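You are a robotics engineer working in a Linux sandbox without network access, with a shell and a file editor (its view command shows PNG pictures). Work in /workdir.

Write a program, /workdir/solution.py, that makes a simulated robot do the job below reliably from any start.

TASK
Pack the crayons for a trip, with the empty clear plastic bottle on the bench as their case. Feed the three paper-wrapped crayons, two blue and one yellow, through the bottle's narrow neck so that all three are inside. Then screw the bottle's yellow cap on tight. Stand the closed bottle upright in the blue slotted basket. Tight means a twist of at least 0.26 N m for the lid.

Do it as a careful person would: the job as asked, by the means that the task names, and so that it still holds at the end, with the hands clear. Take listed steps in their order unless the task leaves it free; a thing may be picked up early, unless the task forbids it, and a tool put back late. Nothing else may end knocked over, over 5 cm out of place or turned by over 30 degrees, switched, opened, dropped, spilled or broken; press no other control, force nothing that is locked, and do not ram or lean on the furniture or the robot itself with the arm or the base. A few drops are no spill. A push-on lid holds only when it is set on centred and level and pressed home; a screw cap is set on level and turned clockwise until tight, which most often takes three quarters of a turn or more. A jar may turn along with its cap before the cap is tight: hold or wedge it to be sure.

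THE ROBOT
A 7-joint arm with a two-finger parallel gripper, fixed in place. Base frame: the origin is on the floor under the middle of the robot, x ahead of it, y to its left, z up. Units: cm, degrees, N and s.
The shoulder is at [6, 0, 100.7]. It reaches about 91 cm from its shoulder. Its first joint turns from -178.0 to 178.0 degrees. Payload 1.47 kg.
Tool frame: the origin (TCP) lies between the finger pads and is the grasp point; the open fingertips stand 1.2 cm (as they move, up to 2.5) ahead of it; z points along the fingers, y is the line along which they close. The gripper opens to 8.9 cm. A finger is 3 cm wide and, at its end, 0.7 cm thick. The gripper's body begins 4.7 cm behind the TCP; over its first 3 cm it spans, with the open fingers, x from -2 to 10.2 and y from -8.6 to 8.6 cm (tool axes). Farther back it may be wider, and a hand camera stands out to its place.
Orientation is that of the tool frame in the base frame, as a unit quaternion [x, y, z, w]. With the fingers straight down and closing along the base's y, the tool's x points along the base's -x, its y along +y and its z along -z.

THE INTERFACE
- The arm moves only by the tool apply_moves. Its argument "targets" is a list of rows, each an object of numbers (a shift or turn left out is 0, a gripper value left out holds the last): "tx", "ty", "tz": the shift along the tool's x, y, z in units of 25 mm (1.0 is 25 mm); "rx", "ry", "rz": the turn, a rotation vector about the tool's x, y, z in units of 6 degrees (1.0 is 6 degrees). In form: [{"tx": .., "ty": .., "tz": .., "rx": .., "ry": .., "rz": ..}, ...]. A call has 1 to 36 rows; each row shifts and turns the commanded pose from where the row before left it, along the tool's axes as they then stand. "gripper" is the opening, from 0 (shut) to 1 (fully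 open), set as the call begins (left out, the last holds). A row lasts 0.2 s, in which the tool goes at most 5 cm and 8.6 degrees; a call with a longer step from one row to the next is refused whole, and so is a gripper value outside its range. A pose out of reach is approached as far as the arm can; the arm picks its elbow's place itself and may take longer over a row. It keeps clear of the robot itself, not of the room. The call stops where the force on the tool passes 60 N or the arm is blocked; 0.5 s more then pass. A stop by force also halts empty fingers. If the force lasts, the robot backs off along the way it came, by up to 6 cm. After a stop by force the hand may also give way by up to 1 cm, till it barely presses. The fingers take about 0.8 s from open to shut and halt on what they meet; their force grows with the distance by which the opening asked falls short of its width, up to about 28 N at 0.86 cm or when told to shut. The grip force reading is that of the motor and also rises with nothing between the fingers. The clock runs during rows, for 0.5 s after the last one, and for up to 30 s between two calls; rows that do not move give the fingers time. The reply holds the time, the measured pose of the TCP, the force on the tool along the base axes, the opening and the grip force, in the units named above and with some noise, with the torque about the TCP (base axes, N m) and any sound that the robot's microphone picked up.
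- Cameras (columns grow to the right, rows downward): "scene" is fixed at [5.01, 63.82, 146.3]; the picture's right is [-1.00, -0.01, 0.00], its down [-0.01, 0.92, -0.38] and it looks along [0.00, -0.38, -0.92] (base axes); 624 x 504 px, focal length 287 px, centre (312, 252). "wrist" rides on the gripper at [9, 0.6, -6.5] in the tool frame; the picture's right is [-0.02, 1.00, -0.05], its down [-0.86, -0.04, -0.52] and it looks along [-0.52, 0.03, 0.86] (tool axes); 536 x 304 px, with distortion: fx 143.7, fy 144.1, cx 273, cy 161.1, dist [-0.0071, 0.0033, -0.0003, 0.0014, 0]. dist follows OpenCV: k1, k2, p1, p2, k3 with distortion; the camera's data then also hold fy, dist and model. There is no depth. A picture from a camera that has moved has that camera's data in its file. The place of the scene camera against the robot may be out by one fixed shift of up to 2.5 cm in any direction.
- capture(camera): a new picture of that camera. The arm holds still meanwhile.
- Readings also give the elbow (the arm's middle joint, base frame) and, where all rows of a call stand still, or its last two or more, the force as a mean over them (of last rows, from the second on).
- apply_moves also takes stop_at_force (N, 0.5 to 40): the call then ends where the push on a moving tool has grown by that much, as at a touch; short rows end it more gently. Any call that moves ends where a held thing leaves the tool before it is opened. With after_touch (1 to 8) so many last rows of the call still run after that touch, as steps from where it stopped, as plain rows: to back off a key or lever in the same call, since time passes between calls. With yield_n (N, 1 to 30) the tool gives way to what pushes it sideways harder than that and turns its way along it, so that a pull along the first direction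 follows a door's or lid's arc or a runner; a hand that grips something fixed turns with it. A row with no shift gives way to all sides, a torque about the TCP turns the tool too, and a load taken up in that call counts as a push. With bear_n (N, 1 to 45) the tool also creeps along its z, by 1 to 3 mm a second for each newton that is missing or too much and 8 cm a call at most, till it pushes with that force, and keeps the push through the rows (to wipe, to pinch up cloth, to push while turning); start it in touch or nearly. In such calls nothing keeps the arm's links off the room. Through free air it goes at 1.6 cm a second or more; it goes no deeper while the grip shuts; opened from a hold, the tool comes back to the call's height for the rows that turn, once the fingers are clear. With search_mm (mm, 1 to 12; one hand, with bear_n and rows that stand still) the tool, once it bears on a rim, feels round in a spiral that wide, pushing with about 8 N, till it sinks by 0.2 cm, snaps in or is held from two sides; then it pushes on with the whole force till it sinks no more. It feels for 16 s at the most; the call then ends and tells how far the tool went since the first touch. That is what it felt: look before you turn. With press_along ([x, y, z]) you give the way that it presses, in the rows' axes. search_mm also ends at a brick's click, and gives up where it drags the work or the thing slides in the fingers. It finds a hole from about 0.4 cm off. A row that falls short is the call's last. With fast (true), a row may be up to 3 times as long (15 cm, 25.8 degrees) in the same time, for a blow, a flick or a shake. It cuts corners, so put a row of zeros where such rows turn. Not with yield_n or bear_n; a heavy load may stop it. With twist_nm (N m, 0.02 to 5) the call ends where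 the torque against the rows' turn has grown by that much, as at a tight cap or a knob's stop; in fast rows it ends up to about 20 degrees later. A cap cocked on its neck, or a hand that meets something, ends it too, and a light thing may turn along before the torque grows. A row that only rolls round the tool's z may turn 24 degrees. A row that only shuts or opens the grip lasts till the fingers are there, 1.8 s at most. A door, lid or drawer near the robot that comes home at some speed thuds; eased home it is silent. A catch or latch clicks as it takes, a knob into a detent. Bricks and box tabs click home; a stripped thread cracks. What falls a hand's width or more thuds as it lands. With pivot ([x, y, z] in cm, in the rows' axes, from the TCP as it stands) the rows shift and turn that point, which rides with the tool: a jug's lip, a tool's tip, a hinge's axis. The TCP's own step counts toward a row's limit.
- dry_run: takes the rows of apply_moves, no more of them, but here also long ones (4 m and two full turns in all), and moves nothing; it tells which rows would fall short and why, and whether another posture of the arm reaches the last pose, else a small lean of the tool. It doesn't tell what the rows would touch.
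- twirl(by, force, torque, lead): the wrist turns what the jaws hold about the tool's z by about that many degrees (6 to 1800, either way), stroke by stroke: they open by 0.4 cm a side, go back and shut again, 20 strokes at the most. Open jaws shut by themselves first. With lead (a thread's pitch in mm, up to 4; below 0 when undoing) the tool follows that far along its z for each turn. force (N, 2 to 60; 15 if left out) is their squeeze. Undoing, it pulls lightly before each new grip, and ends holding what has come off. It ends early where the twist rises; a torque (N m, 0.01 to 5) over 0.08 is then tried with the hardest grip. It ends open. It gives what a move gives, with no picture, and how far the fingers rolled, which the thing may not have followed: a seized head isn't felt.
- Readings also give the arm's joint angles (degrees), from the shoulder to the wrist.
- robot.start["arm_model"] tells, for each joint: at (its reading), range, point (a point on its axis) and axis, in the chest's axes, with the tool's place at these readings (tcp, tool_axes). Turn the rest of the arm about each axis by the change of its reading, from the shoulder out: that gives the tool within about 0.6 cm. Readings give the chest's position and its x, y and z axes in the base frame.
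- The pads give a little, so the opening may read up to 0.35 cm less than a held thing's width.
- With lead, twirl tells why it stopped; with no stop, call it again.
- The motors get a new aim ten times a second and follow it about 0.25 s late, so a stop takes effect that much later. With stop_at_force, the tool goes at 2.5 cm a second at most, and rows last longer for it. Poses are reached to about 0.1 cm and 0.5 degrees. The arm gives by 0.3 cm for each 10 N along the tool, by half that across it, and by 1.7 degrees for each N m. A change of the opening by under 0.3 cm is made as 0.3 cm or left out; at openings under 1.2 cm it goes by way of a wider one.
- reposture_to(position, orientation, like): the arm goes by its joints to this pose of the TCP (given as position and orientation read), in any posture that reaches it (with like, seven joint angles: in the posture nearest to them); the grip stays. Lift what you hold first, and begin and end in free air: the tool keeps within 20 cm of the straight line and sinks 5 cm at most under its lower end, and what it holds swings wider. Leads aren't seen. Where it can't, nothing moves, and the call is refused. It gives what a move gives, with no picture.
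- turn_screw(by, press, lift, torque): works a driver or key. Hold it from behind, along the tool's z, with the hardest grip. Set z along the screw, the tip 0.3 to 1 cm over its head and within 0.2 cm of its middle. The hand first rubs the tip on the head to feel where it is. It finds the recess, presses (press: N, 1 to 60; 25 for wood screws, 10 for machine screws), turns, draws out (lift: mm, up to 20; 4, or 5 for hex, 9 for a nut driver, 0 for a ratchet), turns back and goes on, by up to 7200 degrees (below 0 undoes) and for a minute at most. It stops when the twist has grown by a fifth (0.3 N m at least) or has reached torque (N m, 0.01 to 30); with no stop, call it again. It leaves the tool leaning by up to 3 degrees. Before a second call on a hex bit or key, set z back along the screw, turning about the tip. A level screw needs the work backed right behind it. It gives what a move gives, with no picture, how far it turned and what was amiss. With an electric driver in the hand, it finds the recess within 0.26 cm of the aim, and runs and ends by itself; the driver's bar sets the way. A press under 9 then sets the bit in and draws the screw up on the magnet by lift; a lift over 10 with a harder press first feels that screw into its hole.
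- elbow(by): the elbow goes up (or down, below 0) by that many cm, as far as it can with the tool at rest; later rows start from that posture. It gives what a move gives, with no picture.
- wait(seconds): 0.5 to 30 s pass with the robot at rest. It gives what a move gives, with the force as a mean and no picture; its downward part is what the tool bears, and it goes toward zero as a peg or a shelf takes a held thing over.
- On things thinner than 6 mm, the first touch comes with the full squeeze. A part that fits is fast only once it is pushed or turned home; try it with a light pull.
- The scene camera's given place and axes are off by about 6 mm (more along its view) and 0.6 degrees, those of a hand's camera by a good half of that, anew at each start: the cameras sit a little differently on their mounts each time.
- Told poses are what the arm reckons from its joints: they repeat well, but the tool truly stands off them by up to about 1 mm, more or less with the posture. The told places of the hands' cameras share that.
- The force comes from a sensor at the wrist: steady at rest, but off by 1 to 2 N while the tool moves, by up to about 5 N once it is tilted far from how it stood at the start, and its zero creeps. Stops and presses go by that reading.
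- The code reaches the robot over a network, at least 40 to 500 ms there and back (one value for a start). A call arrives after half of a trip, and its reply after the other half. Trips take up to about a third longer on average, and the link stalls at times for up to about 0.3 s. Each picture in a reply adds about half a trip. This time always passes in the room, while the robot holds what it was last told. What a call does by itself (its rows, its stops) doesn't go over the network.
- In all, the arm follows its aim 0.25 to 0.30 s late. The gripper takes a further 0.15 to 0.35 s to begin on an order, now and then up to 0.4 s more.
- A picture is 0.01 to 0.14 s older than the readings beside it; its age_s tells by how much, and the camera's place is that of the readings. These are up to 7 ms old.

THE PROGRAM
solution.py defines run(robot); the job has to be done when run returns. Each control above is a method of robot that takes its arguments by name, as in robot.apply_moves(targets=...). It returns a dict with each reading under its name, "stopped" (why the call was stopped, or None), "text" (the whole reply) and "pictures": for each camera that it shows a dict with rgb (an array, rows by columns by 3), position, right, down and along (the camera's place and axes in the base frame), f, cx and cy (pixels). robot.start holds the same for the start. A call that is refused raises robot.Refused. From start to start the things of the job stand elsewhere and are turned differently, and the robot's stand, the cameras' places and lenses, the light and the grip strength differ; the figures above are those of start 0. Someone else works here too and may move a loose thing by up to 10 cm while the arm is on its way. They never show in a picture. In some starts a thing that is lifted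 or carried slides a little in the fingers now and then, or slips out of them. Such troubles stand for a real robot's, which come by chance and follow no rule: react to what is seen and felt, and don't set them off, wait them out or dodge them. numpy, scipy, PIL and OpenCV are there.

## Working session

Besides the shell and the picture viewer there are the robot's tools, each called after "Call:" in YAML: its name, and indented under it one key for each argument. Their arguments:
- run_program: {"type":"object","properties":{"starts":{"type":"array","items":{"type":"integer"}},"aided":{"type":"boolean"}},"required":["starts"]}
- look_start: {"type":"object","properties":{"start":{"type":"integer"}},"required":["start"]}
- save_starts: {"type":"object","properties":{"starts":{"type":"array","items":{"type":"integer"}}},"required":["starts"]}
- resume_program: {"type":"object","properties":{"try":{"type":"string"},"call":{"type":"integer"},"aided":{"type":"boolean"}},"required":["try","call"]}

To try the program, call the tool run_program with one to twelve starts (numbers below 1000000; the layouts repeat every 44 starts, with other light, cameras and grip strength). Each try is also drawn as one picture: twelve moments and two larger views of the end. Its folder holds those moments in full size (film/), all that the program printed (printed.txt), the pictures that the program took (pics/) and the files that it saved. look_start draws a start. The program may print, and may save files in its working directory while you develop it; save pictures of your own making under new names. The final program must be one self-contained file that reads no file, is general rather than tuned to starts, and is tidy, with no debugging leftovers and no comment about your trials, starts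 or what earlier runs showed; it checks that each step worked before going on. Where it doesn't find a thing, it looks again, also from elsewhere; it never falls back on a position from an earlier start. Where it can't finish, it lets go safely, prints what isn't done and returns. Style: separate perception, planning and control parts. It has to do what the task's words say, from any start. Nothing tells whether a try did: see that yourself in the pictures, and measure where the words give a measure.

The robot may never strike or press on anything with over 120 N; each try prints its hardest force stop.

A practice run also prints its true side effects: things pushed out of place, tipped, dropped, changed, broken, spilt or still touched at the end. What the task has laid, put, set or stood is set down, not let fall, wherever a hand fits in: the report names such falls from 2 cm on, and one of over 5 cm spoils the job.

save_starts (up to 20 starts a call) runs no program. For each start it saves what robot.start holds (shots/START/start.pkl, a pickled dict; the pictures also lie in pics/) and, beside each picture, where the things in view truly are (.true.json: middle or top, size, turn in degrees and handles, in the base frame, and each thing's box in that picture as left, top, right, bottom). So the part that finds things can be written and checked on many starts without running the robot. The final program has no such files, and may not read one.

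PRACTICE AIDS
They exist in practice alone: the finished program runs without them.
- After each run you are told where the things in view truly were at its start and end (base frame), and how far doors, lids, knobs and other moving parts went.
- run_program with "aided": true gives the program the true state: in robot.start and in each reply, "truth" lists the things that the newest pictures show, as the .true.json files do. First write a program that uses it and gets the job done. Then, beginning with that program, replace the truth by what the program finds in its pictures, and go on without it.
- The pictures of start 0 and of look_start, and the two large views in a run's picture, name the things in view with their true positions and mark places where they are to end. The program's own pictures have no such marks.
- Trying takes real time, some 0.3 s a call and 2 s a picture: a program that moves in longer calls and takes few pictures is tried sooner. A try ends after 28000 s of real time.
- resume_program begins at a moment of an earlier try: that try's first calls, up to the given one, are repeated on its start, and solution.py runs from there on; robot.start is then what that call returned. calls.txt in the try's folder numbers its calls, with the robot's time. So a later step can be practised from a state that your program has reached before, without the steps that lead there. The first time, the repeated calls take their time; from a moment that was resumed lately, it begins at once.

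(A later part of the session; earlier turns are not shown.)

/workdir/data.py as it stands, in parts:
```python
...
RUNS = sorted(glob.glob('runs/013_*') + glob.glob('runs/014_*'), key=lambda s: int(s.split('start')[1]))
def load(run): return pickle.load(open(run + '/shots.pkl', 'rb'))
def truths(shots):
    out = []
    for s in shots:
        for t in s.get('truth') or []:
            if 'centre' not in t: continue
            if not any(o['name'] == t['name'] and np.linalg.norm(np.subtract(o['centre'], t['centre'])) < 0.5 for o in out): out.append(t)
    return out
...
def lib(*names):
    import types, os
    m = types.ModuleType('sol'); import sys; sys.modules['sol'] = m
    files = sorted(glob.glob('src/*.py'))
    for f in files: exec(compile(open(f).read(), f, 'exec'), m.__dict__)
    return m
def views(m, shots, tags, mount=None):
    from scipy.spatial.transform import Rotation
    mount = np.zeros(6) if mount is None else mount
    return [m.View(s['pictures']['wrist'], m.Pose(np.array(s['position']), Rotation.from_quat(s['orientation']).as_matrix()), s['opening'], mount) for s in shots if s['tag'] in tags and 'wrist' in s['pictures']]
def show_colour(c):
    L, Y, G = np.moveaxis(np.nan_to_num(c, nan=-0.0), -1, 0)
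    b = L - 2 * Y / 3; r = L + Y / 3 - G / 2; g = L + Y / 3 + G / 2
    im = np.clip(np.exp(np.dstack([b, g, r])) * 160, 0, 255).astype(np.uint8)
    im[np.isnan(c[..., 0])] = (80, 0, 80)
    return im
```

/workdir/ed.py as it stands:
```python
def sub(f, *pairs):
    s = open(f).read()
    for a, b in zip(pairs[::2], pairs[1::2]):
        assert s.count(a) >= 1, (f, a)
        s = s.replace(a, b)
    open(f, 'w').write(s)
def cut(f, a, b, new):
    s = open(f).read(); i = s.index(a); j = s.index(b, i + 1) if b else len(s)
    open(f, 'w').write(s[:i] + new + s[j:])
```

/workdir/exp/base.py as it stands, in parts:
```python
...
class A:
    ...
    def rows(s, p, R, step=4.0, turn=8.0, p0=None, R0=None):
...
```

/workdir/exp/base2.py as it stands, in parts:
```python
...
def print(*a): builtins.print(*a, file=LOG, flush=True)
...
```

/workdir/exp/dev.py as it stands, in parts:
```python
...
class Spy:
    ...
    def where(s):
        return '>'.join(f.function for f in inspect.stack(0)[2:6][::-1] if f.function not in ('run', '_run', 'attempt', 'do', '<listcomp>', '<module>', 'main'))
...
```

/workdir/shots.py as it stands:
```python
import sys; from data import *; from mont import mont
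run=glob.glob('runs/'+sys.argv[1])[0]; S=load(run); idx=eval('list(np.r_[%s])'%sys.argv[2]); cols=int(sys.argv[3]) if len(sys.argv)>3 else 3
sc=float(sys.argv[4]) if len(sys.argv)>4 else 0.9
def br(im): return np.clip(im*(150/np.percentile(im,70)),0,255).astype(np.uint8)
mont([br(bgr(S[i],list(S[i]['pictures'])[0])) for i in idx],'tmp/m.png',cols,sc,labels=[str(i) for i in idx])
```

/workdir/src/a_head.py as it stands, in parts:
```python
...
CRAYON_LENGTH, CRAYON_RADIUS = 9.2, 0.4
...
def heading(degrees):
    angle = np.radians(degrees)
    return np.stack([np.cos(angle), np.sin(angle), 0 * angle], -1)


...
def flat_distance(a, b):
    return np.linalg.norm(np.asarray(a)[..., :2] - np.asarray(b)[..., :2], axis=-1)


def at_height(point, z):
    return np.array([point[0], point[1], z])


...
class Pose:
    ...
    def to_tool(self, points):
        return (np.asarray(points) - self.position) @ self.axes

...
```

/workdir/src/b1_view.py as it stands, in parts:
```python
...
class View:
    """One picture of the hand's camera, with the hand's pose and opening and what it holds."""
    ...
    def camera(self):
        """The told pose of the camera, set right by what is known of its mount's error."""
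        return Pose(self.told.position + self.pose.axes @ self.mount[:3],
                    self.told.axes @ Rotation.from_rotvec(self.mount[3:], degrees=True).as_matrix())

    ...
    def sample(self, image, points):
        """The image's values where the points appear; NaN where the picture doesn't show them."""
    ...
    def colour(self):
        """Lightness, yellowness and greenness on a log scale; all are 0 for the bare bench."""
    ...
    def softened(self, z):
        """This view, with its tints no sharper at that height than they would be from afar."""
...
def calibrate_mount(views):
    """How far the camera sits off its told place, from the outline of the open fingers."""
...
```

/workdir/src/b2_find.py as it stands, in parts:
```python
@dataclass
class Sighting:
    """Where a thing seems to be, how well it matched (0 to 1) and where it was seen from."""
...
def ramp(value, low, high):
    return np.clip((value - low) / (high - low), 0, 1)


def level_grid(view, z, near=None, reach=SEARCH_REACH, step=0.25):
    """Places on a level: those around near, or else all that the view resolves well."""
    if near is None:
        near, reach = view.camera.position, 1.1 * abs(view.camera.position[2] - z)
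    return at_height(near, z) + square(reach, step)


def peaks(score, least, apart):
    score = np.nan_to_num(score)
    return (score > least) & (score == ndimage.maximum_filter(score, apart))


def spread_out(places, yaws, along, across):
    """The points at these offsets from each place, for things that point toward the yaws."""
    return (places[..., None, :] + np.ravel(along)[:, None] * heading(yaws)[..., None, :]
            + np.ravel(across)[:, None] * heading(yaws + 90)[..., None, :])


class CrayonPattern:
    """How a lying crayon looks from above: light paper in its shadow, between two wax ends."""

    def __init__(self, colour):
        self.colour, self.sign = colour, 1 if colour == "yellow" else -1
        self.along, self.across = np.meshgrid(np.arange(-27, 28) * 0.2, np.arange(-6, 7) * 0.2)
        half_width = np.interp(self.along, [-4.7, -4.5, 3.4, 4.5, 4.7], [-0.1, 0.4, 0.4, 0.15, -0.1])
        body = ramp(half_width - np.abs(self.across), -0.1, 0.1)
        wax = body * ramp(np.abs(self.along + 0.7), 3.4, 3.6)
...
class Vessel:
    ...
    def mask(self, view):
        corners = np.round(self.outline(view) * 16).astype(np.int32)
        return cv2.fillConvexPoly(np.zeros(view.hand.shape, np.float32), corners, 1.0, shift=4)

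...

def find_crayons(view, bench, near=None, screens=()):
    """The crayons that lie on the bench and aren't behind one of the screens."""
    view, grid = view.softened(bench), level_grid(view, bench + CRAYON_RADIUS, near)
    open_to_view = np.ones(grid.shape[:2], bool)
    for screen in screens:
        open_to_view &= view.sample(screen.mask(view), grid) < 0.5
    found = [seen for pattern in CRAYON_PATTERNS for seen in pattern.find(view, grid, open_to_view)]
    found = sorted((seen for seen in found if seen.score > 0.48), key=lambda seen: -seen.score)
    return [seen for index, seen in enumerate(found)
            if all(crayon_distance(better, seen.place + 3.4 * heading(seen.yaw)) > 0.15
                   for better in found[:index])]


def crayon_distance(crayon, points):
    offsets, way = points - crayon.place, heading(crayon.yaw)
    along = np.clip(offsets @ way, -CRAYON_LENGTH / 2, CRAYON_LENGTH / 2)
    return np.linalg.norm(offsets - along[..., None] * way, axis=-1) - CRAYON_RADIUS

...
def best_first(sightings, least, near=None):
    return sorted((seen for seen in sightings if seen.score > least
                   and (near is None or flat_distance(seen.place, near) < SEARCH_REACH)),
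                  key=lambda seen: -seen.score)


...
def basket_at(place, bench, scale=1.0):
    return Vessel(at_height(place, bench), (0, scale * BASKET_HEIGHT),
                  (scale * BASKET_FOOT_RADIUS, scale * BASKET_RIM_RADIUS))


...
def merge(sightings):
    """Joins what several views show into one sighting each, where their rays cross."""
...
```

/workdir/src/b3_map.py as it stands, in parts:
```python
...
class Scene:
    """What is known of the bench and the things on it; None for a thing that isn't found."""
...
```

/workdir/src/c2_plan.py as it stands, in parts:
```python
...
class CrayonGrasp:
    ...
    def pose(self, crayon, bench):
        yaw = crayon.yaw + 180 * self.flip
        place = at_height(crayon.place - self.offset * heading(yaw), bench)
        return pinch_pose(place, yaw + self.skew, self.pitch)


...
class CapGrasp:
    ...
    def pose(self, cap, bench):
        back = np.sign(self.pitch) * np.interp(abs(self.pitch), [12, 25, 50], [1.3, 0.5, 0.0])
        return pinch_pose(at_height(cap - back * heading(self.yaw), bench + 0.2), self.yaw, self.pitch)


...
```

```bash
cd /workdir && for s in 0 1 4 6 7; do echo == $s; grep -B3 -A1 -E "SETBACK|cap moved" runs/031_start$s/log.txt | grep -E "shot|SETBACK|NOTE" | head -9 | cut -c1-120;  grep -E "^SCENE|PLAN a" runs/031_start$s/log.txt | head -7 | cut -c1-220; done
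```

```text
== 0
 91    shot 31 pick_crayon>look 
SETBACK a crayon isn't where it was | None
 92    shot 32 look 
SCENE 76.07 [54.91 45.31] ring [31.53 35.48 96.02] cap [41.53 39.72 76.55] [(16.5, 66.2, 178, 'b', 0.93), (20.8, 41.7, 115, 'b', 0.89), (7.2, 58.6, 230, 'y', 0.8), (18.1, 89.0, 131, 'b', 0.54)]
PLAN a crayon CrayonGrasp(flip=1, pitch=35.0, offset=2.0, skew=0) 1.62
PLAN a crayon CrayonGrasp(flip=1, pitch=35.0, offset=2.0, skew=0) 0.71
PLAN a crayon CrayonGrasp(flip=1, pitch=25.0, offset=2.0, skew=0) 2.79
SCENE 75.94 [54.89 45.33] ring [31.52 35.46 96.03] cap [41.47 39.76 76.45] [(10.5, 51.1, 230, 'y', 0.81), (52.6, 84.6, 358, 'y', 0.54), (21.0, 90.2, 250, 'b', 0.54), (62.8, 0.4, 112, 'b', 0.53)]
PLAN a crayon CrayonGrasp(flip=0, pitch=35.0, offset=2.0, skew=0) 1.16
== 1
 45    shot 19 pick_crayon>look 
SETBACK a crayon isn't where it was | None
 46    shot 20 look 
 90    shot 40 pick_crayon>look 
SETBACK a crayon isn't where it was | None
 91    shot 41 look 
159    shot 67 pick_crayon>look 
SETBACK a crayon isn't where it was | None
160    shot 68 look 
SCENE 75.25 [59.22 39.87] ring [38.12 34.23 95.33] cap [40.44 41.95 75.76] [(39.5, 46.3, 13, 'b', 0.63), (4.7, 55.8, 277, 'y', 0.62), (47.7, 77.5, 148, 'y', 0.56), (57.4, 5.3, 226, 'y', 0.54)]
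PLAN a crayon CrayonGrasp(flip=0, pitch=55.0, offset=2.0, skew=-20) 4.72
SCENE 75.25 [59.12 39.94] ring [38.16 34.25 95.3 ] cap [40.46 41.94 75.75] [(4.8, 55.7, 276, 'y', 0.65), (39.4, 46.3, 13, 'b', 0.64), (47.8, 77.2, 148, 'y', 0.56), (78.7, 37.9, 95, 'y', 0.53)]
PLAN a crayon CrayonGrasp(flip=1, pitch=45.0, offset=2.0, skew=0) 2.82
SCENE 75.25 [59.09 39.8 ] ring [38.09 34.24 95.48] cap [40.39 41.98 75.84] [(13.7, 61.0, 273, 'y', 0.78), (39.2, 46.3, 12, 'b', 0.63), (47.6, 77.2, 326, 'y', 0.57), (26.1, 84.3, 252, 'b', 0.51)]
PLAN a crayon CrayonGrasp(flip=1, pitch=45.0, offset=2.0, skew=0) 1.44
PLAN a crayon CrayonGrasp(flip=0, pitch=55.0, offset=2.0, skew=0) 4.68
== 4
 93    shot 31 pick_crayon>look 
SETBACK a crayon isn't where it was | None
 94    shot 32 look 
SETBACK the cap didn't sink over the neck | stopped in row 4: the force on the tool changed by as much as was asked; the
222    shot 67 look  HELD lid [-0.    0.08  1.55] tilt 1
SETBACK the cap didn't meet the neck | None
274    shot 88 look  HELD lid [0.   0.03 0.94] tilt 0
SETBACK the cap didn't meet the neck | None
326    shot 109 look  HELD lid [-0.1   0.1  -0.74] tilt 2
SCENE 76.47 [54.74 41.12] ring [29.47 52.45 96.4 ] cap [38.9  45.11 76.96] [(19.3, 36.8, 146, 'b', 0.8), (7.0, 66.6, 29, 'b', 0.74), (16.8, 53.0, 39, 'y', 0.69), (61.0, -0.7, 131, 'y', 0.56)]
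PLAN a crayon CrayonGrasp(flip=0, pitch=35.0, offset=2.0, skew=0) 0.34
PLAN a crayon CrayonGrasp(flip=0, pitch=25.0, offset=2.0, skew=0) 3.67
PLAN a crayon CrayonGrasp(flip=0, pitch=45.0, offset=2.0, skew=0) 0.95
SCENE 76.28 [54.73 41.14] ring [29.53 52.45 96.36] cap [38.89 45.12 76.81] [(17.0, 52.9, 38, 'y', 0.65), (62.6, -6.5, 127, 'y', 0.52), (-2.6, 116.1, 297, 'b', 0.51), (61.0, 83.1, 247, 'y', 0.48)]
PLAN a crayon CrayonGrasp(flip=1, pitch=12.0, offset=2.0, skew=0) 8.73
PLAN a free spot 3.6
== 6
SETBACK the crayon slipped | None
 77    shot 27 look 
184    shot 62 pick_cap>look 
NOTE cap moved [59.8   4.03 76.95] None
SETBACK the cap isn't to be seen | None
185    shot 63 look 
SCENE 76.48 [ 72.53 -12.83] ring [61.53 28.49 96.62] cap [59.8   4.04 76.95] [(50.5, 40.4, 329, 'b', 0.85), (48.4, 52.7, 166, 'y', 0.83), (48.6, 19.9, 246, 'b', 0.79), (92.4, 15.0, 122, 'y', 0.56)]
PLAN a crayon CrayonGrasp(flip=0, pitch=35.0, offset=2.0, skew=0) 0.28
PLAN a crayon CrayonGrasp(flip=1, pitch=35.0, offset=2.0, skew=0) 0.45
SCENE 76.58 [ 72.57 -12.65] ring [61.65 28.54 96.53] cap [59.8   4.03 76.95] [(48.6, 52.6, 164, 'y', 0.85), (48.6, 20.0, 245, 'b', 0.7), (92.7, 15.1, 123, 'y', 0.56), (9.9, 107.8, 118, 'y', 0.54)]
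PLAN a crayon CrayonGrasp(flip=1, pitch=25.0, offset=2.0, skew=0) 1.8
PLAN a crayon CrayonGrasp(flip=1, pitch=35.0, offset=2.0, skew=0) 1.1
SCENE 76.57 [ 72.42 -12.82] ring [ 49.1  -19.7   96.59] cap [58.32 -2.53 76.95] [(88.4, -28.3, 67, 'y', 0.57), (55.4, -5.0, 47, 'y', 0.53), (92.5, 14.8, 304, 'y', 0.53), (103.2, -15.8, 13, 'y', 0.52)]
== 7
SETBACK the fingers missed the crayon | None
 72    shot 26 look 
SCENE 75.26 [53.33 40.77] ring [29.71 55.8  95.43] cap [34.04 41.95 75.74] [(0.4, 61.9, 200, 'b', 0.93), (19.5, 47.4, 216, 'y', 0.9), (32.4, 32.9, 41, 'b', 0.83), (52.0, 83.1, 323, 'y', 0.54)]
PLAN a crayon CrayonGrasp(flip=0, pitch=25.0, offset=2.0, skew=0) 2.35
PLAN a crayon CrayonGrasp(flip=1, pitch=45.0, offset=2.0, skew=0) 1.62
SCENE 75.43 [53.29 40.74] ring [29.8  55.88 95.35] cap [34.06 41.93 75.74] [(16.0, 52.8, 216, 'y', 0.9), (32.4, 32.9, 41, 'b', 0.83), (51.7, 83.0, 323, 'y', 0.55), (62.0, -6.7, 126, 'y', 0.54)]
PLAN a crayon CrayonGrasp(flip=1, pitch=35.0, offset=2.0, skew=0) 0.67
PLAN a crayon CrayonGrasp(flip=0, pitch=45.0, offset=2.0, skew=-20) 3.5
```

```bash
cd /workdir && python3 shots.py 031_start1 1,9,10,19,67,14 3 1.0 && cp tmp/m.png tmp/a.png && python3 shots.py 031_start4 10,31,67 3 1.0 && python3 - <<'E'
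import cv2, numpy as np
cv2.imwrite('tmp/m.png',np.vstack([cv2.imread('tmp/a.png'),cv2.imread('tmp/m.png')]))
E
```

```text
(no output)
```

View /workdir/tmp/m.png

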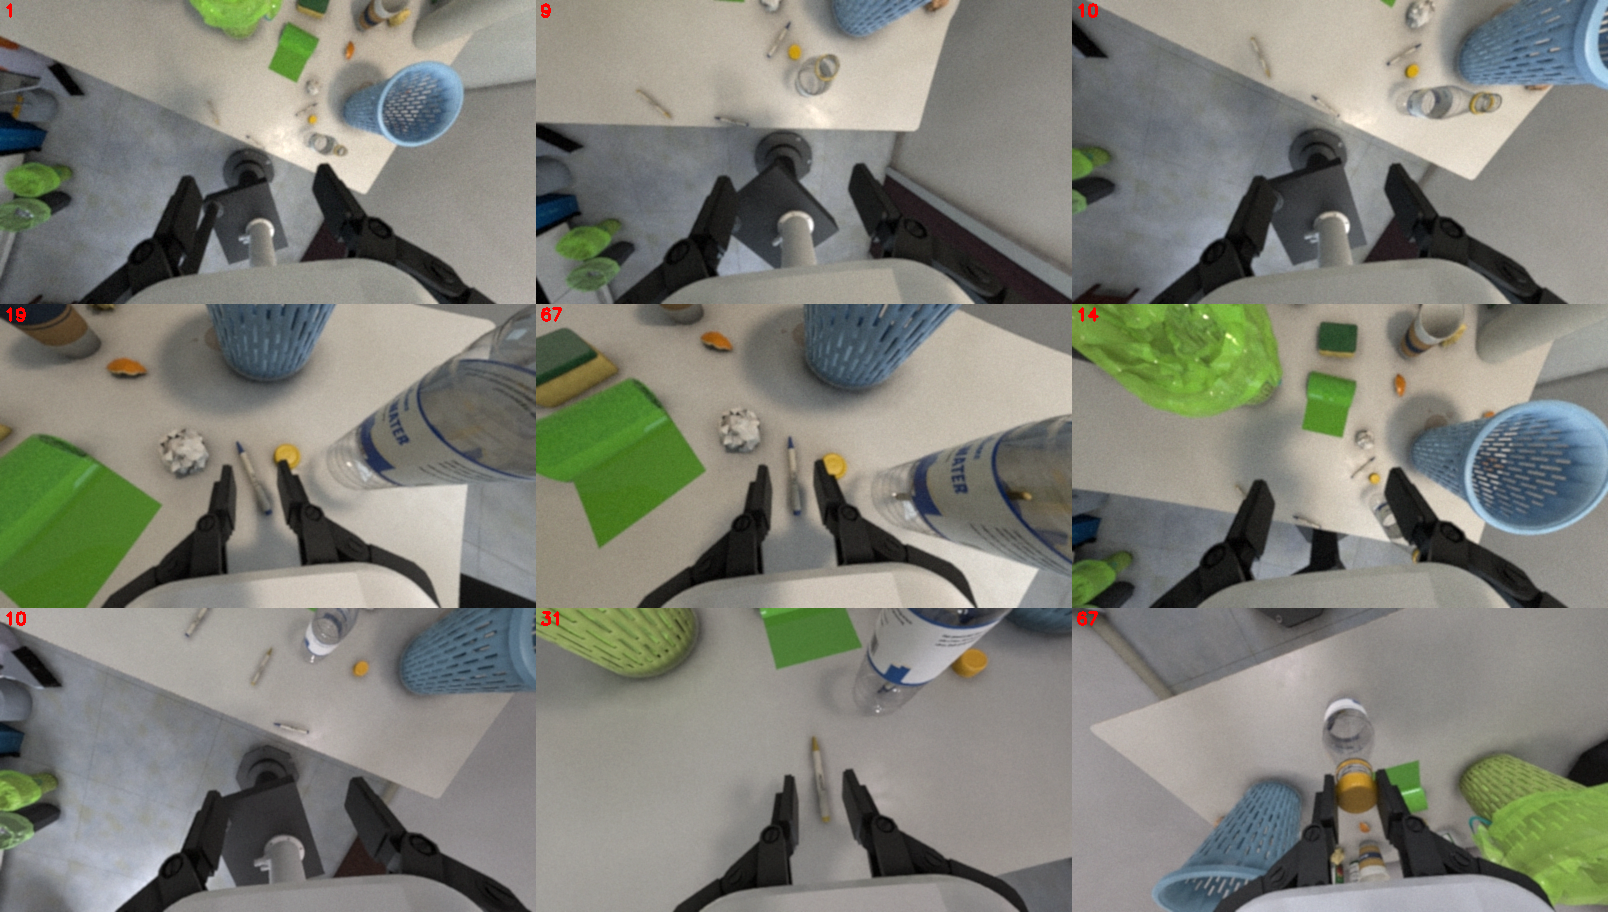

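```bash
cd /workdir
cat > exp/mkset.py <<'E'
import sys; sys.path.insert(0,'.')
from data import *
import os
m=lib()
for run in sorted(sum([glob.glob('runs/%s_*'%r) for r in sys.argv[1:]],[])):
    S=[s for s in load(run) if 'wrist' in s['pictures']]
    n=next((i for i,s in enumerate(S) if 'survey' not in s['tag']),len(S)) if run not in RUNS else len(S)
    mount=np.zeros(6); V=lambda s: m.View(s['pictures']['wrist'], m.Pose(np.array(s['position']), m.Rotation.from_quat(s['orientation']).as_matrix()), s['opening'], mount)
    mount=m.calibrate_mount([V(s) for s in S[:n]])
    close=[s for s in S[n:] if s['tag'] in('pick_crayon>look',)][:5]
    pickle.dump(dict(survey=S[:n],close=close,mount=mount,truth=truths(S[:n])),open('tmp/set_%s.pkl'%os.path.basename(run),'wb'))
E
python3 exp/mkset.py 013 014 031; python3 exp/mkset.py 021 027; rm tmp/set_021_start22.pkl tmp/set_014_start22.pkl tmp/set_014_start0.pkl tmp/set_027_start0.pkl; ls tmp/set_* | wc -l
cat >> data.py <<'E'
def sets(pat='*'):
    for f in sorted(glob.glob('tmp/set_%s.pkl' % pat), key=lambda s: int(s.split('start')[1][:-4])):
        yield f.split('start')[1][:-4], pickle.load(open(f, 'rb'))
def view(m, s, mount): return m.View(s['pictures']['wrist'], m.Pose(np.array(s['position']), m.Rotation.from_quat(s['orientation']).as_matrix()), s['opening'], mount)
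E
python3 - <<'E'
from data import *
m=lib(); rows=[]
A,C=np.meshgrid(np.arange(-60,61)*.1,np.arange(-14,15)*.1)
for name,D in sets():
    L=[]
    T=[t for t in D['truth'] if t['name']=='crayon']
    for t in T:
        c=np.array(t['centre']); vs=[view(m,s,D['mount']) for s in D['survey'][6:]]
        vs=[v for v in vs if np.isfinite(v.sample(v.tints,m.spread_out(c,np.array(t['yaw']),A,C))).all()]
        vs.sort(key=lambda v:np.linalg.norm(v.camera.position-c))
        for v in vs[:1]+vs[2:3]: L.append((v,t))
    for s in D['close'][:4]:
        v=view(m,s,D['mount']); tt=[t for t in s['truth'] if t['name']=='crayon']
        if tt: L.append((v,min(tt,key=lambda t:m.flat_distance(t['centre'],s['position']))))
    ims=[]
    for v,t in L:
        p=v.sample(v.colour,m.spread_out(np.array(t['centre']),np.array(t['yaw']),A,C)).reshape(*A.shape,3); p=p-np.nanmedian(p,(0,1))
        ims.append(cv2.copyMakeBorder(show_colour(p*1.5),1,1,1,1,0))
    ims+=[0*ims[0]]*(10-len(ims)); r=np.hstack(ims[:10]); cv2.putText(r,name,(0,10),0,.35,(0,0,255)); rows.append(r)
cv2.imwrite('tmp/m.png',cv2.resize(np.vstack(rows),None,fx=1.4,fy=1.4))
E
```

```text
21
```

View /workdir/tmp/m.png

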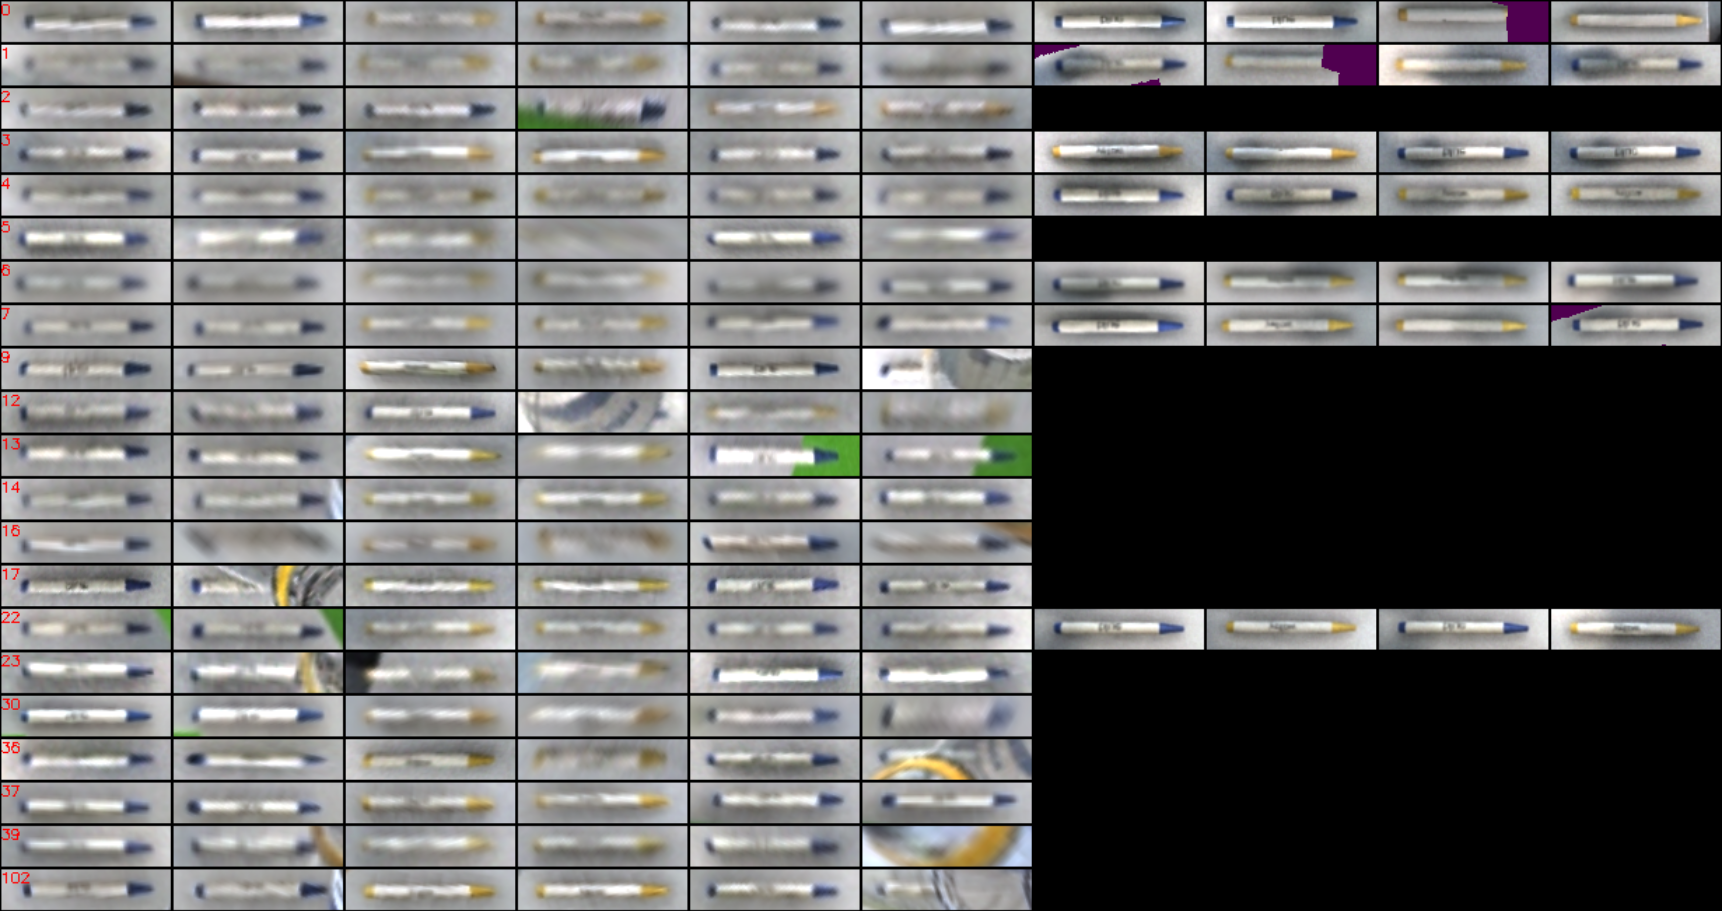

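```bash
cd /workdir && cp src/b2_find.py tmp/b2_old.py && cat > exp/t_cray.py <<'E'
import sys,time; sys.path.insert(0,'.')
from data import *
from multiprocessing import Pool
m=lib(); cv2.setNumThreads(1)
for a in sys.argv[1:]: exec(a,m.__dict__)
def one(f):
    name=f.split('start')[1][:-4]; D=pickle.load(open(f,'rb')); t0=time.process_time()
    T=[t for t in D['truth'] if t['name']=='crayon']; bench=min(t['centre'][2] for t in T)-.4
    bo=[t for t in D['truth'] if t['name']=='water bottle'][0]; ba=min([t for t in D['truth'] if t['name']=='waste basket'],key=lambda t:np.hypot(t['centre'][0]-6,t['centre'][1]))
    sc=m.Scene(bench,None,m.basket_at(ba['centre'],bench),m.at_height(bo['centre'],bench+20),None)
    vs=[view(m,s,D['mount']) for s in D['survey']]
    c=m.merge(x for v in vs if v.camera.position[2]<bench+48 for x in m.find_crayons(v,bench,screens=sc.vessels))
    def isT(x,t): return m.flat_distance(x.place,t['centre'])<2 and abs((x.yaw-t['yaw']+90)%180-90)<8
    tr=[max([x.score for x in c if isT(x,t)],default=0) for t in T]
    fa=[x for x in c if not any(isT(x,t) for t in T)][:1]; dt=time.process_time()-t0
    cl=[]
    for s in D['close']:
        v=view(m,s,D['mount']); tt=[t for t in s['truth'] if t['name']=='crayon' and m.flat_distance(t['centre'],s['position'])<4.5]
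        if not tt: continue
        t=min(tt,key=lambda t:abs(v.pose.to_tool(t['centre'])[1])); x=[x for x in m.find_crayons(v,bench,np.array(t['centre'])) if isT(x,t)]
        cl.append([x[0].score,(x[0].place-t['centre'])@m.heading(t['yaw']),(x[0].place-t['centre'])@m.heading(t['yaw']+90),(x[0].yaw-t['yaw']+180)%360-180] if x else [0,0,0,0])
    return name,tr,fa and (fa[0].score,fa[0].place[:2].round().tolist(),fa[0].colour[0]),cl,dt
fs=sorted(glob.glob('tmp/set_*.pkl'),key=lambda s:int(s.split('start')[1][:-4]))
R=Pool(2).map(one,fs,1)
tr=sorted((round(float(x),2),n) for n,t,*_ in R for x in t); print('true',tr[:8],'med',tr[len(tr)//2][0])
print('false',sorted(((round(float(f[0]),2),n,*f[1:]) for n,_,f,*_ in R if f),reverse=True)[:5])
C=np.array([c for r in R for c in r[3]]); print('close',len(C),np.sort(C[:,0])[:6],'mean',C.mean(0),'max',np.abs(C).max(0),'t',round(np.mean([r[4] for r in R]),1))
E
OMP_NUM_THREADS=1 python3 exp/t_cray.py
python3 - <<'E'
from ed import *
F='src/b2_find.py'
cut(F,'class CrayonPattern','@dataclass\nclass Vessel','''class Relief:
    """A level as seen from straight above, with only what is narrower than two crayons left."""

    def __init__(self, view, grid):
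        self.grid, self.step, self.eye = grid, grid[1, 0, 0] - grid[0, 0, 0], view.camera.position
        view = view.softened(grid[0, 0, 2])
        tints = view.sample(view.tints, grid)
        levels = np.clip(np.nan_to_num(tints) * 100 + 128.5, 0, 255).astype(np.uint8)
        ground = np.dstack([cv2.medianBlur(levels[..., index].copy(), MED) for index in (0, 1)])
        self.tints = tints - (np.float32(ground) - 128) / 100

    def sample(self, points):
        cells = np.float32((points - self.grid[0, 0])[..., 1::-1] / self.step)
        return cv2.remap(self.tints, cells, None, cv2.INTER_LINEAR, borderValue=(np.nan,) * 3)

MED=17; FL=0.3; FC=0.3; WL=0.5; TH=0.05; SB=1.0; PW=0.35
class CrayonPattern:
    """How a lying crayon looks from above: paper in its shadow, between two darker wax ends."""

    def __init__(self, step):
        self.along, self.across = np.meshgrid(np.arange(-5.6, 5.7, step), np.arange(-1.2, 1.3, step))
        self.grain = np.array([FL, FC]) * 0.2 / step
        along, across = np.meshgrid(np.arange(-56, 57) / 10, np.arange(-12, 13) / 10)
        half_width = np.interp(along, [-4.7, -4.5, 3.4, 4.5, 4.7], [-0.1, 0.4, 0.4, 0.15, -0.1])
        body = ramp(half_width - np.abs(across), -0.1, 0.1)
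        wax = body * ramp(np.abs(along + 0.7), 3.4, 3.6)
        paper = (body - wax) * np.where(np.abs(along + 0.7) < 0.9, 0.6, 1.0)
        shade = cv2.GaussianBlur(body, (0, 0), 4.0)
        looks = [tone * paper - shadow * shade - depth * wax for tone, shadow, depth
                 in product((0.1, 0.4, 1.0), (0.3, 1.0), (0.0, 0.5, 1.5))]
        every = round(10 * step)
        looks = np.array([cv2.GaussianBlur(look, (0, 0), 2.0 * SB)[::every, ::every].ravel() for look in (wax, *looks)])
        looks -= looks.mean(1, keepdims=True)
        self.wax, *self.looks = looks / np.linalg.norm(looks, axis=1, keepdims=True)

    def match(self, relief, places, yaws, sign):
        """How well crayons of one colour (yellow 1, blue -1) that lie like this would match."""
        patches = relief.sample(spread_out(places, yaws, self.along, self.across))
        shown = np.isfinite(patches).mean((1, 2)) > 0.8
        patches = np.nan_to_num(patches)
        patches -= patches.mean(1, keepdims=True)
        patches /= np.hypot(np.linalg.norm(patches, axis=1, keepdims=True), self.grain)
        light = (patches[..., 0] @ np.transpose(self.looks)).max(1)
        return np.maximum(light, 0) ** WL * np.maximum(sign * patches[..., 1] @ self.wax, 0) ** (1 - WL) * shown

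    def refine(self, relief, place, yaw, sign):
        trials = np.array([*product((0, -1, 1), repeat=3), (0, 0, 0)])
        for step in (0.3, 0.3, 0.15, 0.1, 0.05, 0.03):
            places = place + step * (trials[:, :1] * heading(yaw)
                                     + trials[:, 1:2] * heading(yaw + 90) / 2)
            yaws = np.append(yaw + 10 * step * trials[:-1, 2], yaw + 180) % 360
            scores = self.match(relief, places, yaws, sign)
            place, yaw = places[scores.argmax()], yaws[scores.argmax()]
        return Sighting(place, scores.max(), relief.eye, yaw, "yellow" if sign > 0 else "blue")


''')
cut(F,'def find_crayons','    return [seen for index, seen in enumerate(found)','''def find_crayons(view, bench, near=None, screens=()):
    """The crayons that lie on the bench and aren't behind one of the screens."""
    grid = level_grid(view, bench + CRAYON_RADIUS, near)
    relief, rough, fine, found = Relief(view, grid), CrayonPattern(0.4), CrayonPattern(0.2), []
    hidden = sum(view.sample(screen.mask(view), grid) for screen in screens) > 0.5
    turns = np.arange(0.0, 360.0, 4.0)
    for sign in (1, -1):
        tint = cv2.GaussianBlur(np.nan_to_num(sign * relief.tints[..., 1]), (0, 0), 1.2)
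        guesses = []
        for tip in grid[peaks(np.where(hidden, 0, tint), TH, 7)]:
            places = tip - 3.4 * heading(turns)
            scores = rough.match(relief, places, turns, sign)
            guesses.append((scores.max(), turns[scores.argmax()], places[scores.argmax()]))
        found += [fine.refine(relief, place, yaw, sign)
                  for score, yaw, place in sorted(guesses, key=lambda guess: -guess[0])[:8] if score > 0.3]
    found = best_first(found, 0.45)
''')
E
OMP_NUM_THREADS=1 python3 exp/t_cray.py
```

```text
true [(0.0, '1'), (0.62, '1'), (0.63, '1'), (0.69, '4'), (0.74, '4'), (0.76, '22'), (0.79, '14'), (0.79, '6')] med 0.89
false [(0.59, '3', [57.0, 67.0], 'y'), (0.59, '23', [-0.0, 46.0], 'y'), (0.59, '12', [47.0, 2.0], 'y'), (0.58, '6', [87.0, -28.0], 'y'), (0.58, '102', [51.0, 69.0], 'y')]
close 30 [0.   0.   0.   0.   0.49 0.53] mean [ 0.68 -0.   -0.05  0.31] max [0.89 0.22 0.28 2.  ] t 3.3
true [(0.63, '1'), (0.77, '1'), (0.79, '12'), (0.82, '37'), (0.84, '0'), (0.84, '1'), (0.84, '14'), (0.84, '2')] med 0.9
false [(0.73, '22', [11.0, 46.0], 'b'), (0.72, '16', [37.0, 23.0], 'b'), (0.71, '1', [46.0, 46.0], 'b'), (0.69, '39', [16.0, 36.0], 'b'), (0.69, '102', [77.0, 53.0], 'y')]
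close 30 [0.   0.   0.57 0.68 0.69 0.73] mean [ 0.76 -0.03 -0.05  0.41] max [  0.9    1.11   0.54 179.7 ] t 3.0
```

```bash
cd /workdir && export OMP_NUM_THREADS=1; for a in "MED=11" "MED=25" "WL=0.35" "SB=0.7" "FC=0.5;FL=0.5"; do echo $a; python3 exp/t_cray.py "$a"; done; python3 - <<'E'
from data import *
m=lib(); ims=[]
def show(v,bench,c):
    g=m.level_grid(v,bench+.4,c,8); r=m.Relief(v,g); t=np.nan_to_num(r.tints)
    a=np.nan_to_num(v.sample(v.rgb,g))[...,::-1]*1.3
    return cv2.resize(np.clip(np.vstack([a,*[np.repeat((128+t[...,i]*k)[...,None],3,2) for i,k in((0,300),(1,400))]]),0,255).astype(np.uint8),None,fx=2.3,fy=2.3)
for name,D in sets():
    T=[t for t in D['truth'] if t['name']=='crayon']; bench=min(t['centre'][2] for t in T)-.4
    for s in D['close']:
        v=view(m,s,D['mount']); tt=[t for t in s['truth'] if t['name']=='crayon' and m.flat_distance(t['centre'],s['position'])<4.5]
        if not tt: continue
        t=tt[0]; x=m.find_crayons(v,bench,np.array(t['centre']))
        if not x or x[0].score<.7 or m.flat_distance(x[0].place,t['centre'])>.5:
            print(name,t['centre'],t['yaw'],[(a.place,round(a.yaw),round(float(a.score),2)) for a in x[:2]]); ims.append(show(v,bench,np.array(t['centre'])))
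    for n,c in (('22',[11,46]),('16',[37,23]),('1',[46,46]),('39',[16,36]),('102',[77,53])):
        if n==name:
            vs=[view(m,s,D['mount']) for s in D['survey'][6:]]
            v=max(vs,key=lambda v:max([a.score for a in m.find_crayons(v,bench,np.array(c)) if m.flat_distance(a.place,c)<2],default=0)); ims.append(show(v,bench,np.array(c)))
cv2.imwrite('tmp/m.png',np.hstack(ims))
E
```

```text
MED=11
true [(0.71, '1'), (0.79, '1'), (0.81, '12'), (0.82, '37'), (0.83, '1'), (0.84, '0'), (0.85, '14'), (0.85, '16')] med 0.91
false [(0.78, '16', [37.0, 23.0], 'b'), (0.75, '37', [67.0, 38.0], 'y'), (0.75, '12', [41.0, 58.0], 'y'), (0.73, '9', [35.0, 27.0], 'y'), (0.73, '22', [69.0, 50.0], 'y')]
close 30 [0.69 0.73 0.77 0.8  0.8  0.81] mean [ 0.85  0.05 -0.04  0.36] max [0.92 0.21 0.51 5.3 ] t 2.8
MED=25
true [(0.69, '1'), (0.72, '1'), (0.75, '16'), (0.77, '12'), (0.79, '37'), (0.81, '0'), (0.81, '4'), (0.82, '14')] med 0.89
false [(0.74, '36', [28.0, 64.0], 'b'), (0.74, '16', [37.0, 23.0], 'b'), (0.72, '22', [21.0, 57.0], 'b'), (0.68, '37', [36.0, 44.0], 'y'), (0.67, '39', [10.0, 44.0], 'b')]
close 30 [0.   0.   0.   0.   0.   0.65] mean [ 0.66 -0.05  0.01  5.75] max [  0.89   0.82   0.67 179.7 ] t 3.4
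WL=0.35
true [(0.68, '1'), (0.72, '1'), (0.81, '37'), (0.82, '12'), (0.82, '14'), (0.83, '16'), (0.83, '4'), (0.83, '4')] med 0.9
false [(0.72, '22', [21.0, 57.0], 'b'), (0.69, '39', [16.0, 36.0], 'b'), (0.69, '102', [76.0, 53.0], 'y'), (0.67, '5', [40.0, 14.0], 'b'), (0.67, '13', [61.0, 58.0], 'y')]
close 30 [0.   0.56 0.67 0.71 0.75 0.78] mean [ 0.8  -0.04 -0.03  0.25] max [  0.92   1.14   0.45 180.  ] t 3.1
SB=0.7
true [(0.72, '1'), (0.74, '1'), (0.77, '12'), (0.81, '14'), (0.81, '2'), (0.81, '37'), (0.81, '4'), (0.82, '0')] med 0.87
false [(0.72, '22', [11.0, 46.0], 'b'), (0.7, '2', [43.0, 51.0], 'b'), (0.69, '36', [52.0, 69.0], 'y'), (0.68, '16', [36.0, 23.0], 'b'), (0.66, '13', [26.0, 51.0], 'b')]
close 30 [0.55 0.65 0.66 0.66 0.72 0.75] mean [ 0.8  -0.03 -0.01 11.94] max [  0.9    1.08   0.67 179.2 ] t 3.0
FC=0.5;FL=0.5
true [(0.69, '1'), (0.69, '1'), (0.76, '12'), (0.78, '6'), (0.79, '1'), (0.79, '14'), (0.79, '37'), (0.8, '4')] med 0.87
false [(0.69, '16', [37.0, 23.0], 'b'), (0.68, '102', [76.0, 53.0], 'y'), (0.65, '9', [36.0, 26.0], 'y'), (0.65, '39', [16.0, 36.0], 'b'), (0.64, '37', [35.0, 38.0], 'y')]
close 30 [0.54 0.56 0.66 0.68 0.71 0.73] mean [ 0.78 -0.07 -0.04  6.45] max [  0.88   1.11   0.54 179.7 ] t 3.1
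1 [39.2, 46.1, 75.7] 13.0 [(array([46.25, 46.04, 75.7 ]), 165, 0.8), (array([38.48, 46.07, 75.7 ]), 192, 0.68)]
3 [9.8, 61.0, 77.4] -9.0 [(array([20.94, 56.24, 77.4 ]), 276, 0.75), (array([16.51, 58.96, 77.4 ]), 150, 0.71)]
3 [25.6, 52.7, 77.4] 2.0 [(array([29.44, 41.92, 77.4 ]), 16, 0.84), (array([25.62, 52.75, 77.4 ]), 3, 0.8)]
3 [26.5, 52.7, 77.4] 3.0 [(array([29.44, 41.92, 77.4 ]), 16, 0.84), (array([26.54, 52.71, 77.4 ]), 4, 0.8)]
3 [29.4, 41.6, 77.4] 18.0 [(array([36.45, 43.05, 77.4 ]), 183, 0.82), (array([22.29, 38.61, 77.4 ]), 34, 0.61)]
4 [19.4, 36.9, 76.7] 147.0 [(array([13.08, 40.17, 76.7 ]), 339, 0.8), (array([10.59, 49.38, 76.7 ]), 6, 0.72)]
6 [48.3, 52.7, 76.9] 165.0 [(array([48.51, 53.16, 76.9 ]), 170, 0.73), (array([43.64, 43.03, 76.9 ]), 189, 0.71)]
6 [48.5, 52.5, 77.0] 163.0 [(array([48.57, 53.05, 76.9 ]), 168, 0.69), (array([52.72, 48.13, 76.9 ]), 88, 0.68)]
22 [7.4, 54.8, 76.6] -47.0 [(array([ 5.66, 50.87, 76.6 ]), 324, 0.89), (array([ 8.37, 55.23, 76.6 ]), 295, 0.71)]
```

View /workdir/tmp/m.png

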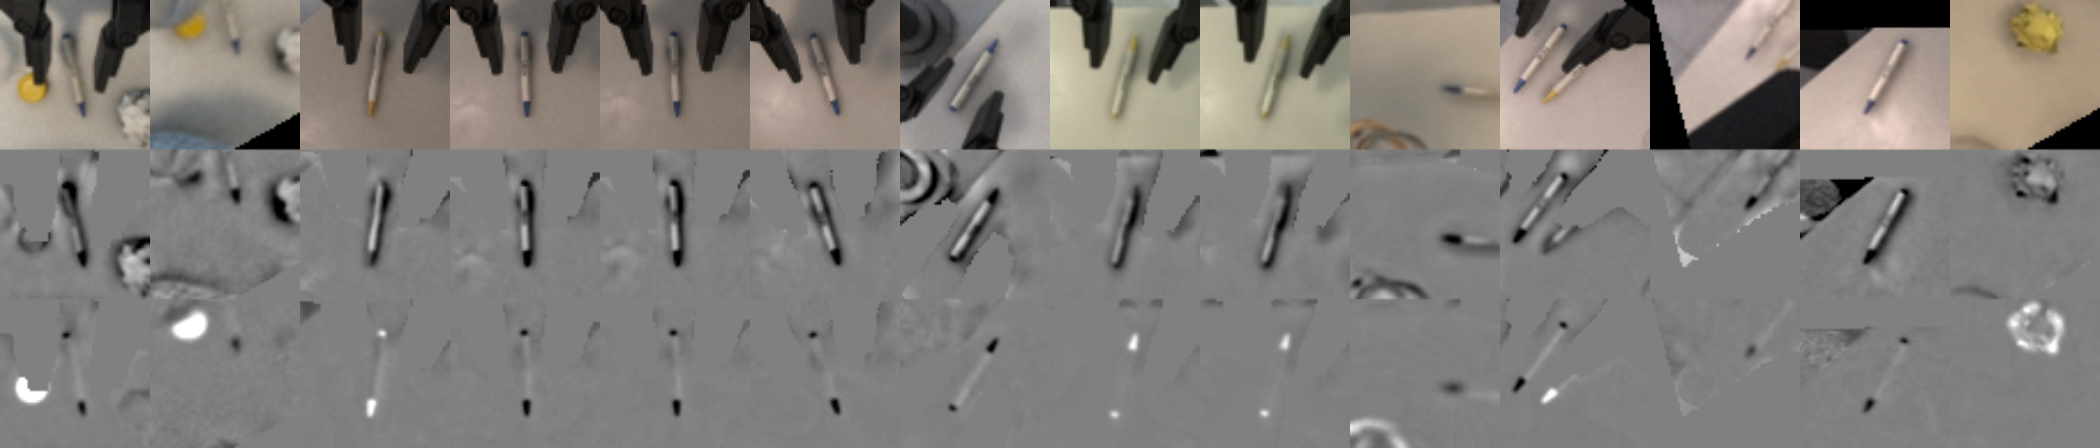

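```bash
cd /workdir && export OMP_NUM_THREADS=1; python3 - <<'E'
from ed import *
F='src/b2_find.py'
cut(F,'MED=17;','    def refine','''MED=15; FL=0.15; FC=0.1; WL=0.2; TH=0.05; SB=1.0; LO=0.0; SH=(0,)
class CrayonPattern:
    """How a lying crayon looks from above: two wax ends and, between them, paper in its shadow."""

    def __init__(self, step):
        along, across = np.meshgrid(np.arange(-56, 57) / 10, np.arange(-12, 13) / 10)
        half_width = np.interp(along, [-4.7, -4.5, 3.4, 4.5, 4.7], [-0.1, 0.4, 0.4, 0.15, -0.1])
        body = ramp(half_width - np.abs(across), -0.1, 0.1)
        wax = body * ramp(np.abs(along + 0.7), 3.4, 3.6)
        paper = (body - wax) * np.where(np.abs(along + 0.7) < 0.9, 0.6, 1.0)
        shade = cv2.GaussianBlur(body, (0, 0), 4.0)
        looks = [wax, *(tone * paper - ndimage.shift(shade, (aside, 0)) for tone, aside in product((0.2, 0.6, 1.0, 2.0), SH))]
        every = np.s_[::round(10 * step), ::round(10 * step)]
        looks = np.array([cv2.GaussianBlur(look, (0, 0), 2.0 * SB)[every].ravel() for look in looks])
        self.along, self.across, self.parts = along[every].ravel(), across[every].ravel(), []
        for low, high, tint in ((-6, -2.9, 1), (-3.7, -0.5, 0), (-0.9, 2.1, 0), (1.5, 6, 1)):
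            zone = (self.along > low) & (self.along < high)
            self.parts.append((zone, tint, self._normal((looks[:1] if tint else looks[1:])[:, zone], 0), (FC if tint else FL) * 0.2 / step))

    @staticmethod
    def _normal(patches, grain):
        patches = patches - patches.mean(1, keepdims=True)
        return patches / np.hypot(np.linalg.norm(patches, axis=1, keepdims=True), grain)

    def match(self, relief, places, yaws, sign):
        """How well crayons of one colour (yellow 1, blue -1) that lie like this would match."""
        patches = np.nan_to_num(relief.sample(spread_out(places, yaws, self.along, self.across))) * [1, sign]
        likeness = [(self._normal(patches[:, zone, tint], grain) @ looks.T).max(1)
                    for zone, tint, looks, grain in self.parts]
        return (np.maximum(likeness, LO).T ** [0.5 - WL, WL, WL, 0.5 - WL]).prod(1)

''')
E
for a in "MED=15" "MED=11" "MED=11;SH=(-2,0,2)" "MED=11;FC=.05;FL=.08"  "MED=11;FC=.2;FL=.25" "MED=11;SB=1.3"; do echo $a; python3 exp/t_cray.py "$a"; done
```

```text
MED=15
true [(0.68, '1'), (0.7, '102'), (0.76, '4'), (0.78, '1'), (0.81, '14'), (0.82, '17'), (0.82, '4'), (0.82, '6')] med 0.9
false [(0.69, '36', [54.0, 70.0], 'y'), (0.66, '30', [41.0, 89.0], 'y'), (0.65, '3', [57.0, 67.0], 'y'), (0.64, '12', [51.0, 74.0], 'y'), (0.63, '23', [39.0, 75.0], 'y')]
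close 30 [0.7  0.71 0.73 0.75 0.76 0.76] mean [ 0.85 -0.02 -0.03 -0.04] max [0.94 0.25 0.2  2.  ] t 2.2
MED=11
true [(0.68, '1'), (0.7, '102'), (0.77, '4'), (0.8, '1'), (0.82, '4'), (0.82, '6'), (0.83, '14'), (0.83, '17')] med 0.9
false [(0.74, '36', [54.0, 70.0], 'y'), (0.68, '23', [39.0, 76.0], 'y'), (0.66, '3', [57.0, 67.0], 'y'), (0.65, '12', [51.0, 74.0], 'y'), (0.64, '30', [41.0, 90.0], 'y')]
close 30 [0.71 0.74 0.74 0.75 0.75 0.76] mean [ 0.86 -0.02 -0.04  0.02] max [0.94 0.25 0.21 1.  ] t 2.0
MED=11;SH=(-2,0,2)
true [(0.75, '1'), (0.75, '102'), (0.82, '4'), (0.83, '37'), (0.85, '1'), (0.85, '14'), (0.85, '17'), (0.85, '2')] med 0.92
false [(0.77, '36', [54.0, 70.0], 'y'), (0.7, '23', [40.0, 75.0], 'y'), (0.68, '3', [57.0, 67.0], 'y'), (0.68, '12', [51.0, 74.0], 'y'), (0.66, '30', [41.0, 89.0], 'y')]
close 30 [0.81 0.86 0.86 0.92 0.92 0.92] mean [ 0.93 -0.02 -0.03  0.02] max [0.96 0.25 0.16 0.5 ] t 2.1
MED=11;FC=.05;FL=.08
true [(0.71, '102'), (0.72, '1'), (0.8, '4'), (0.82, '1'), (0.83, '17'), (0.83, '37'), (0.84, '4'), (0.85, '14')] med 0.92
false [(0.75, '36', [54.0, 70.0], 'y'), (0.68, '23', [39.0, 76.0], 'y'), (0.67, '12', [51.0, 74.0], 'y'), (0.66, '3', [57.0, 67.0], 'y'), (0.65, '30', [41.0, 90.0], 'y')]
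close 30 [0.72 0.74 0.75 0.75 0.76 0.76] mean [ 0.87 -0.02 -0.04  0.03] max [0.95 0.25 0.21 1.  ] t 2.1
MED=11;FC=.2;FL=.25
true [(0.59, '1'), (0.66, '102'), (0.71, '4'), (0.73, '6'), (0.74, '1'), (0.76, '14'), (0.77, '4'), (0.78, '1')] med 0.87
false [(0.71, '36', [54.0, 70.0], 'y'), (0.67, '23', [39.0, 76.0], 'y'), (0.65, '3', [57.0, 67.0], 'y'), (0.64, '12', [51.0, 74.0], 'y'), (0.62, '30', [41.0, 90.0], 'y')]
close 30 [0.7  0.73 0.73 0.73 0.74 0.74] mean [ 0.85 -0.02 -0.04  0.01] max [0.93 0.25 0.21 1.  ] t 1.8
MED=11;SB=1.3
true [(0.7, '1'), (0.71, '102'), (0.79, '4'), (0.82, '1'), (0.83, '17'), (0.84, '37'), (0.84, '4'), (0.85, '14')] med 0.92
false [(0.76, '36', [54.0, 70.0], 'y'), (0.7, '23', [40.0, 76.0], 'y'), (0.68, '3', [57.0, 67.0], 'y'), (0.68, '12', [51.0, 74.0], 'y'), (0.66, '30', [41.0, 90.0], 'y')]
close 30 [0.67 0.7  0.72 0.72 0.74 0.74] mean [ 0.84 -0.02 -0.04  0.04] max [0.93 0.25 0.22 1.3 ] t 2.0
```

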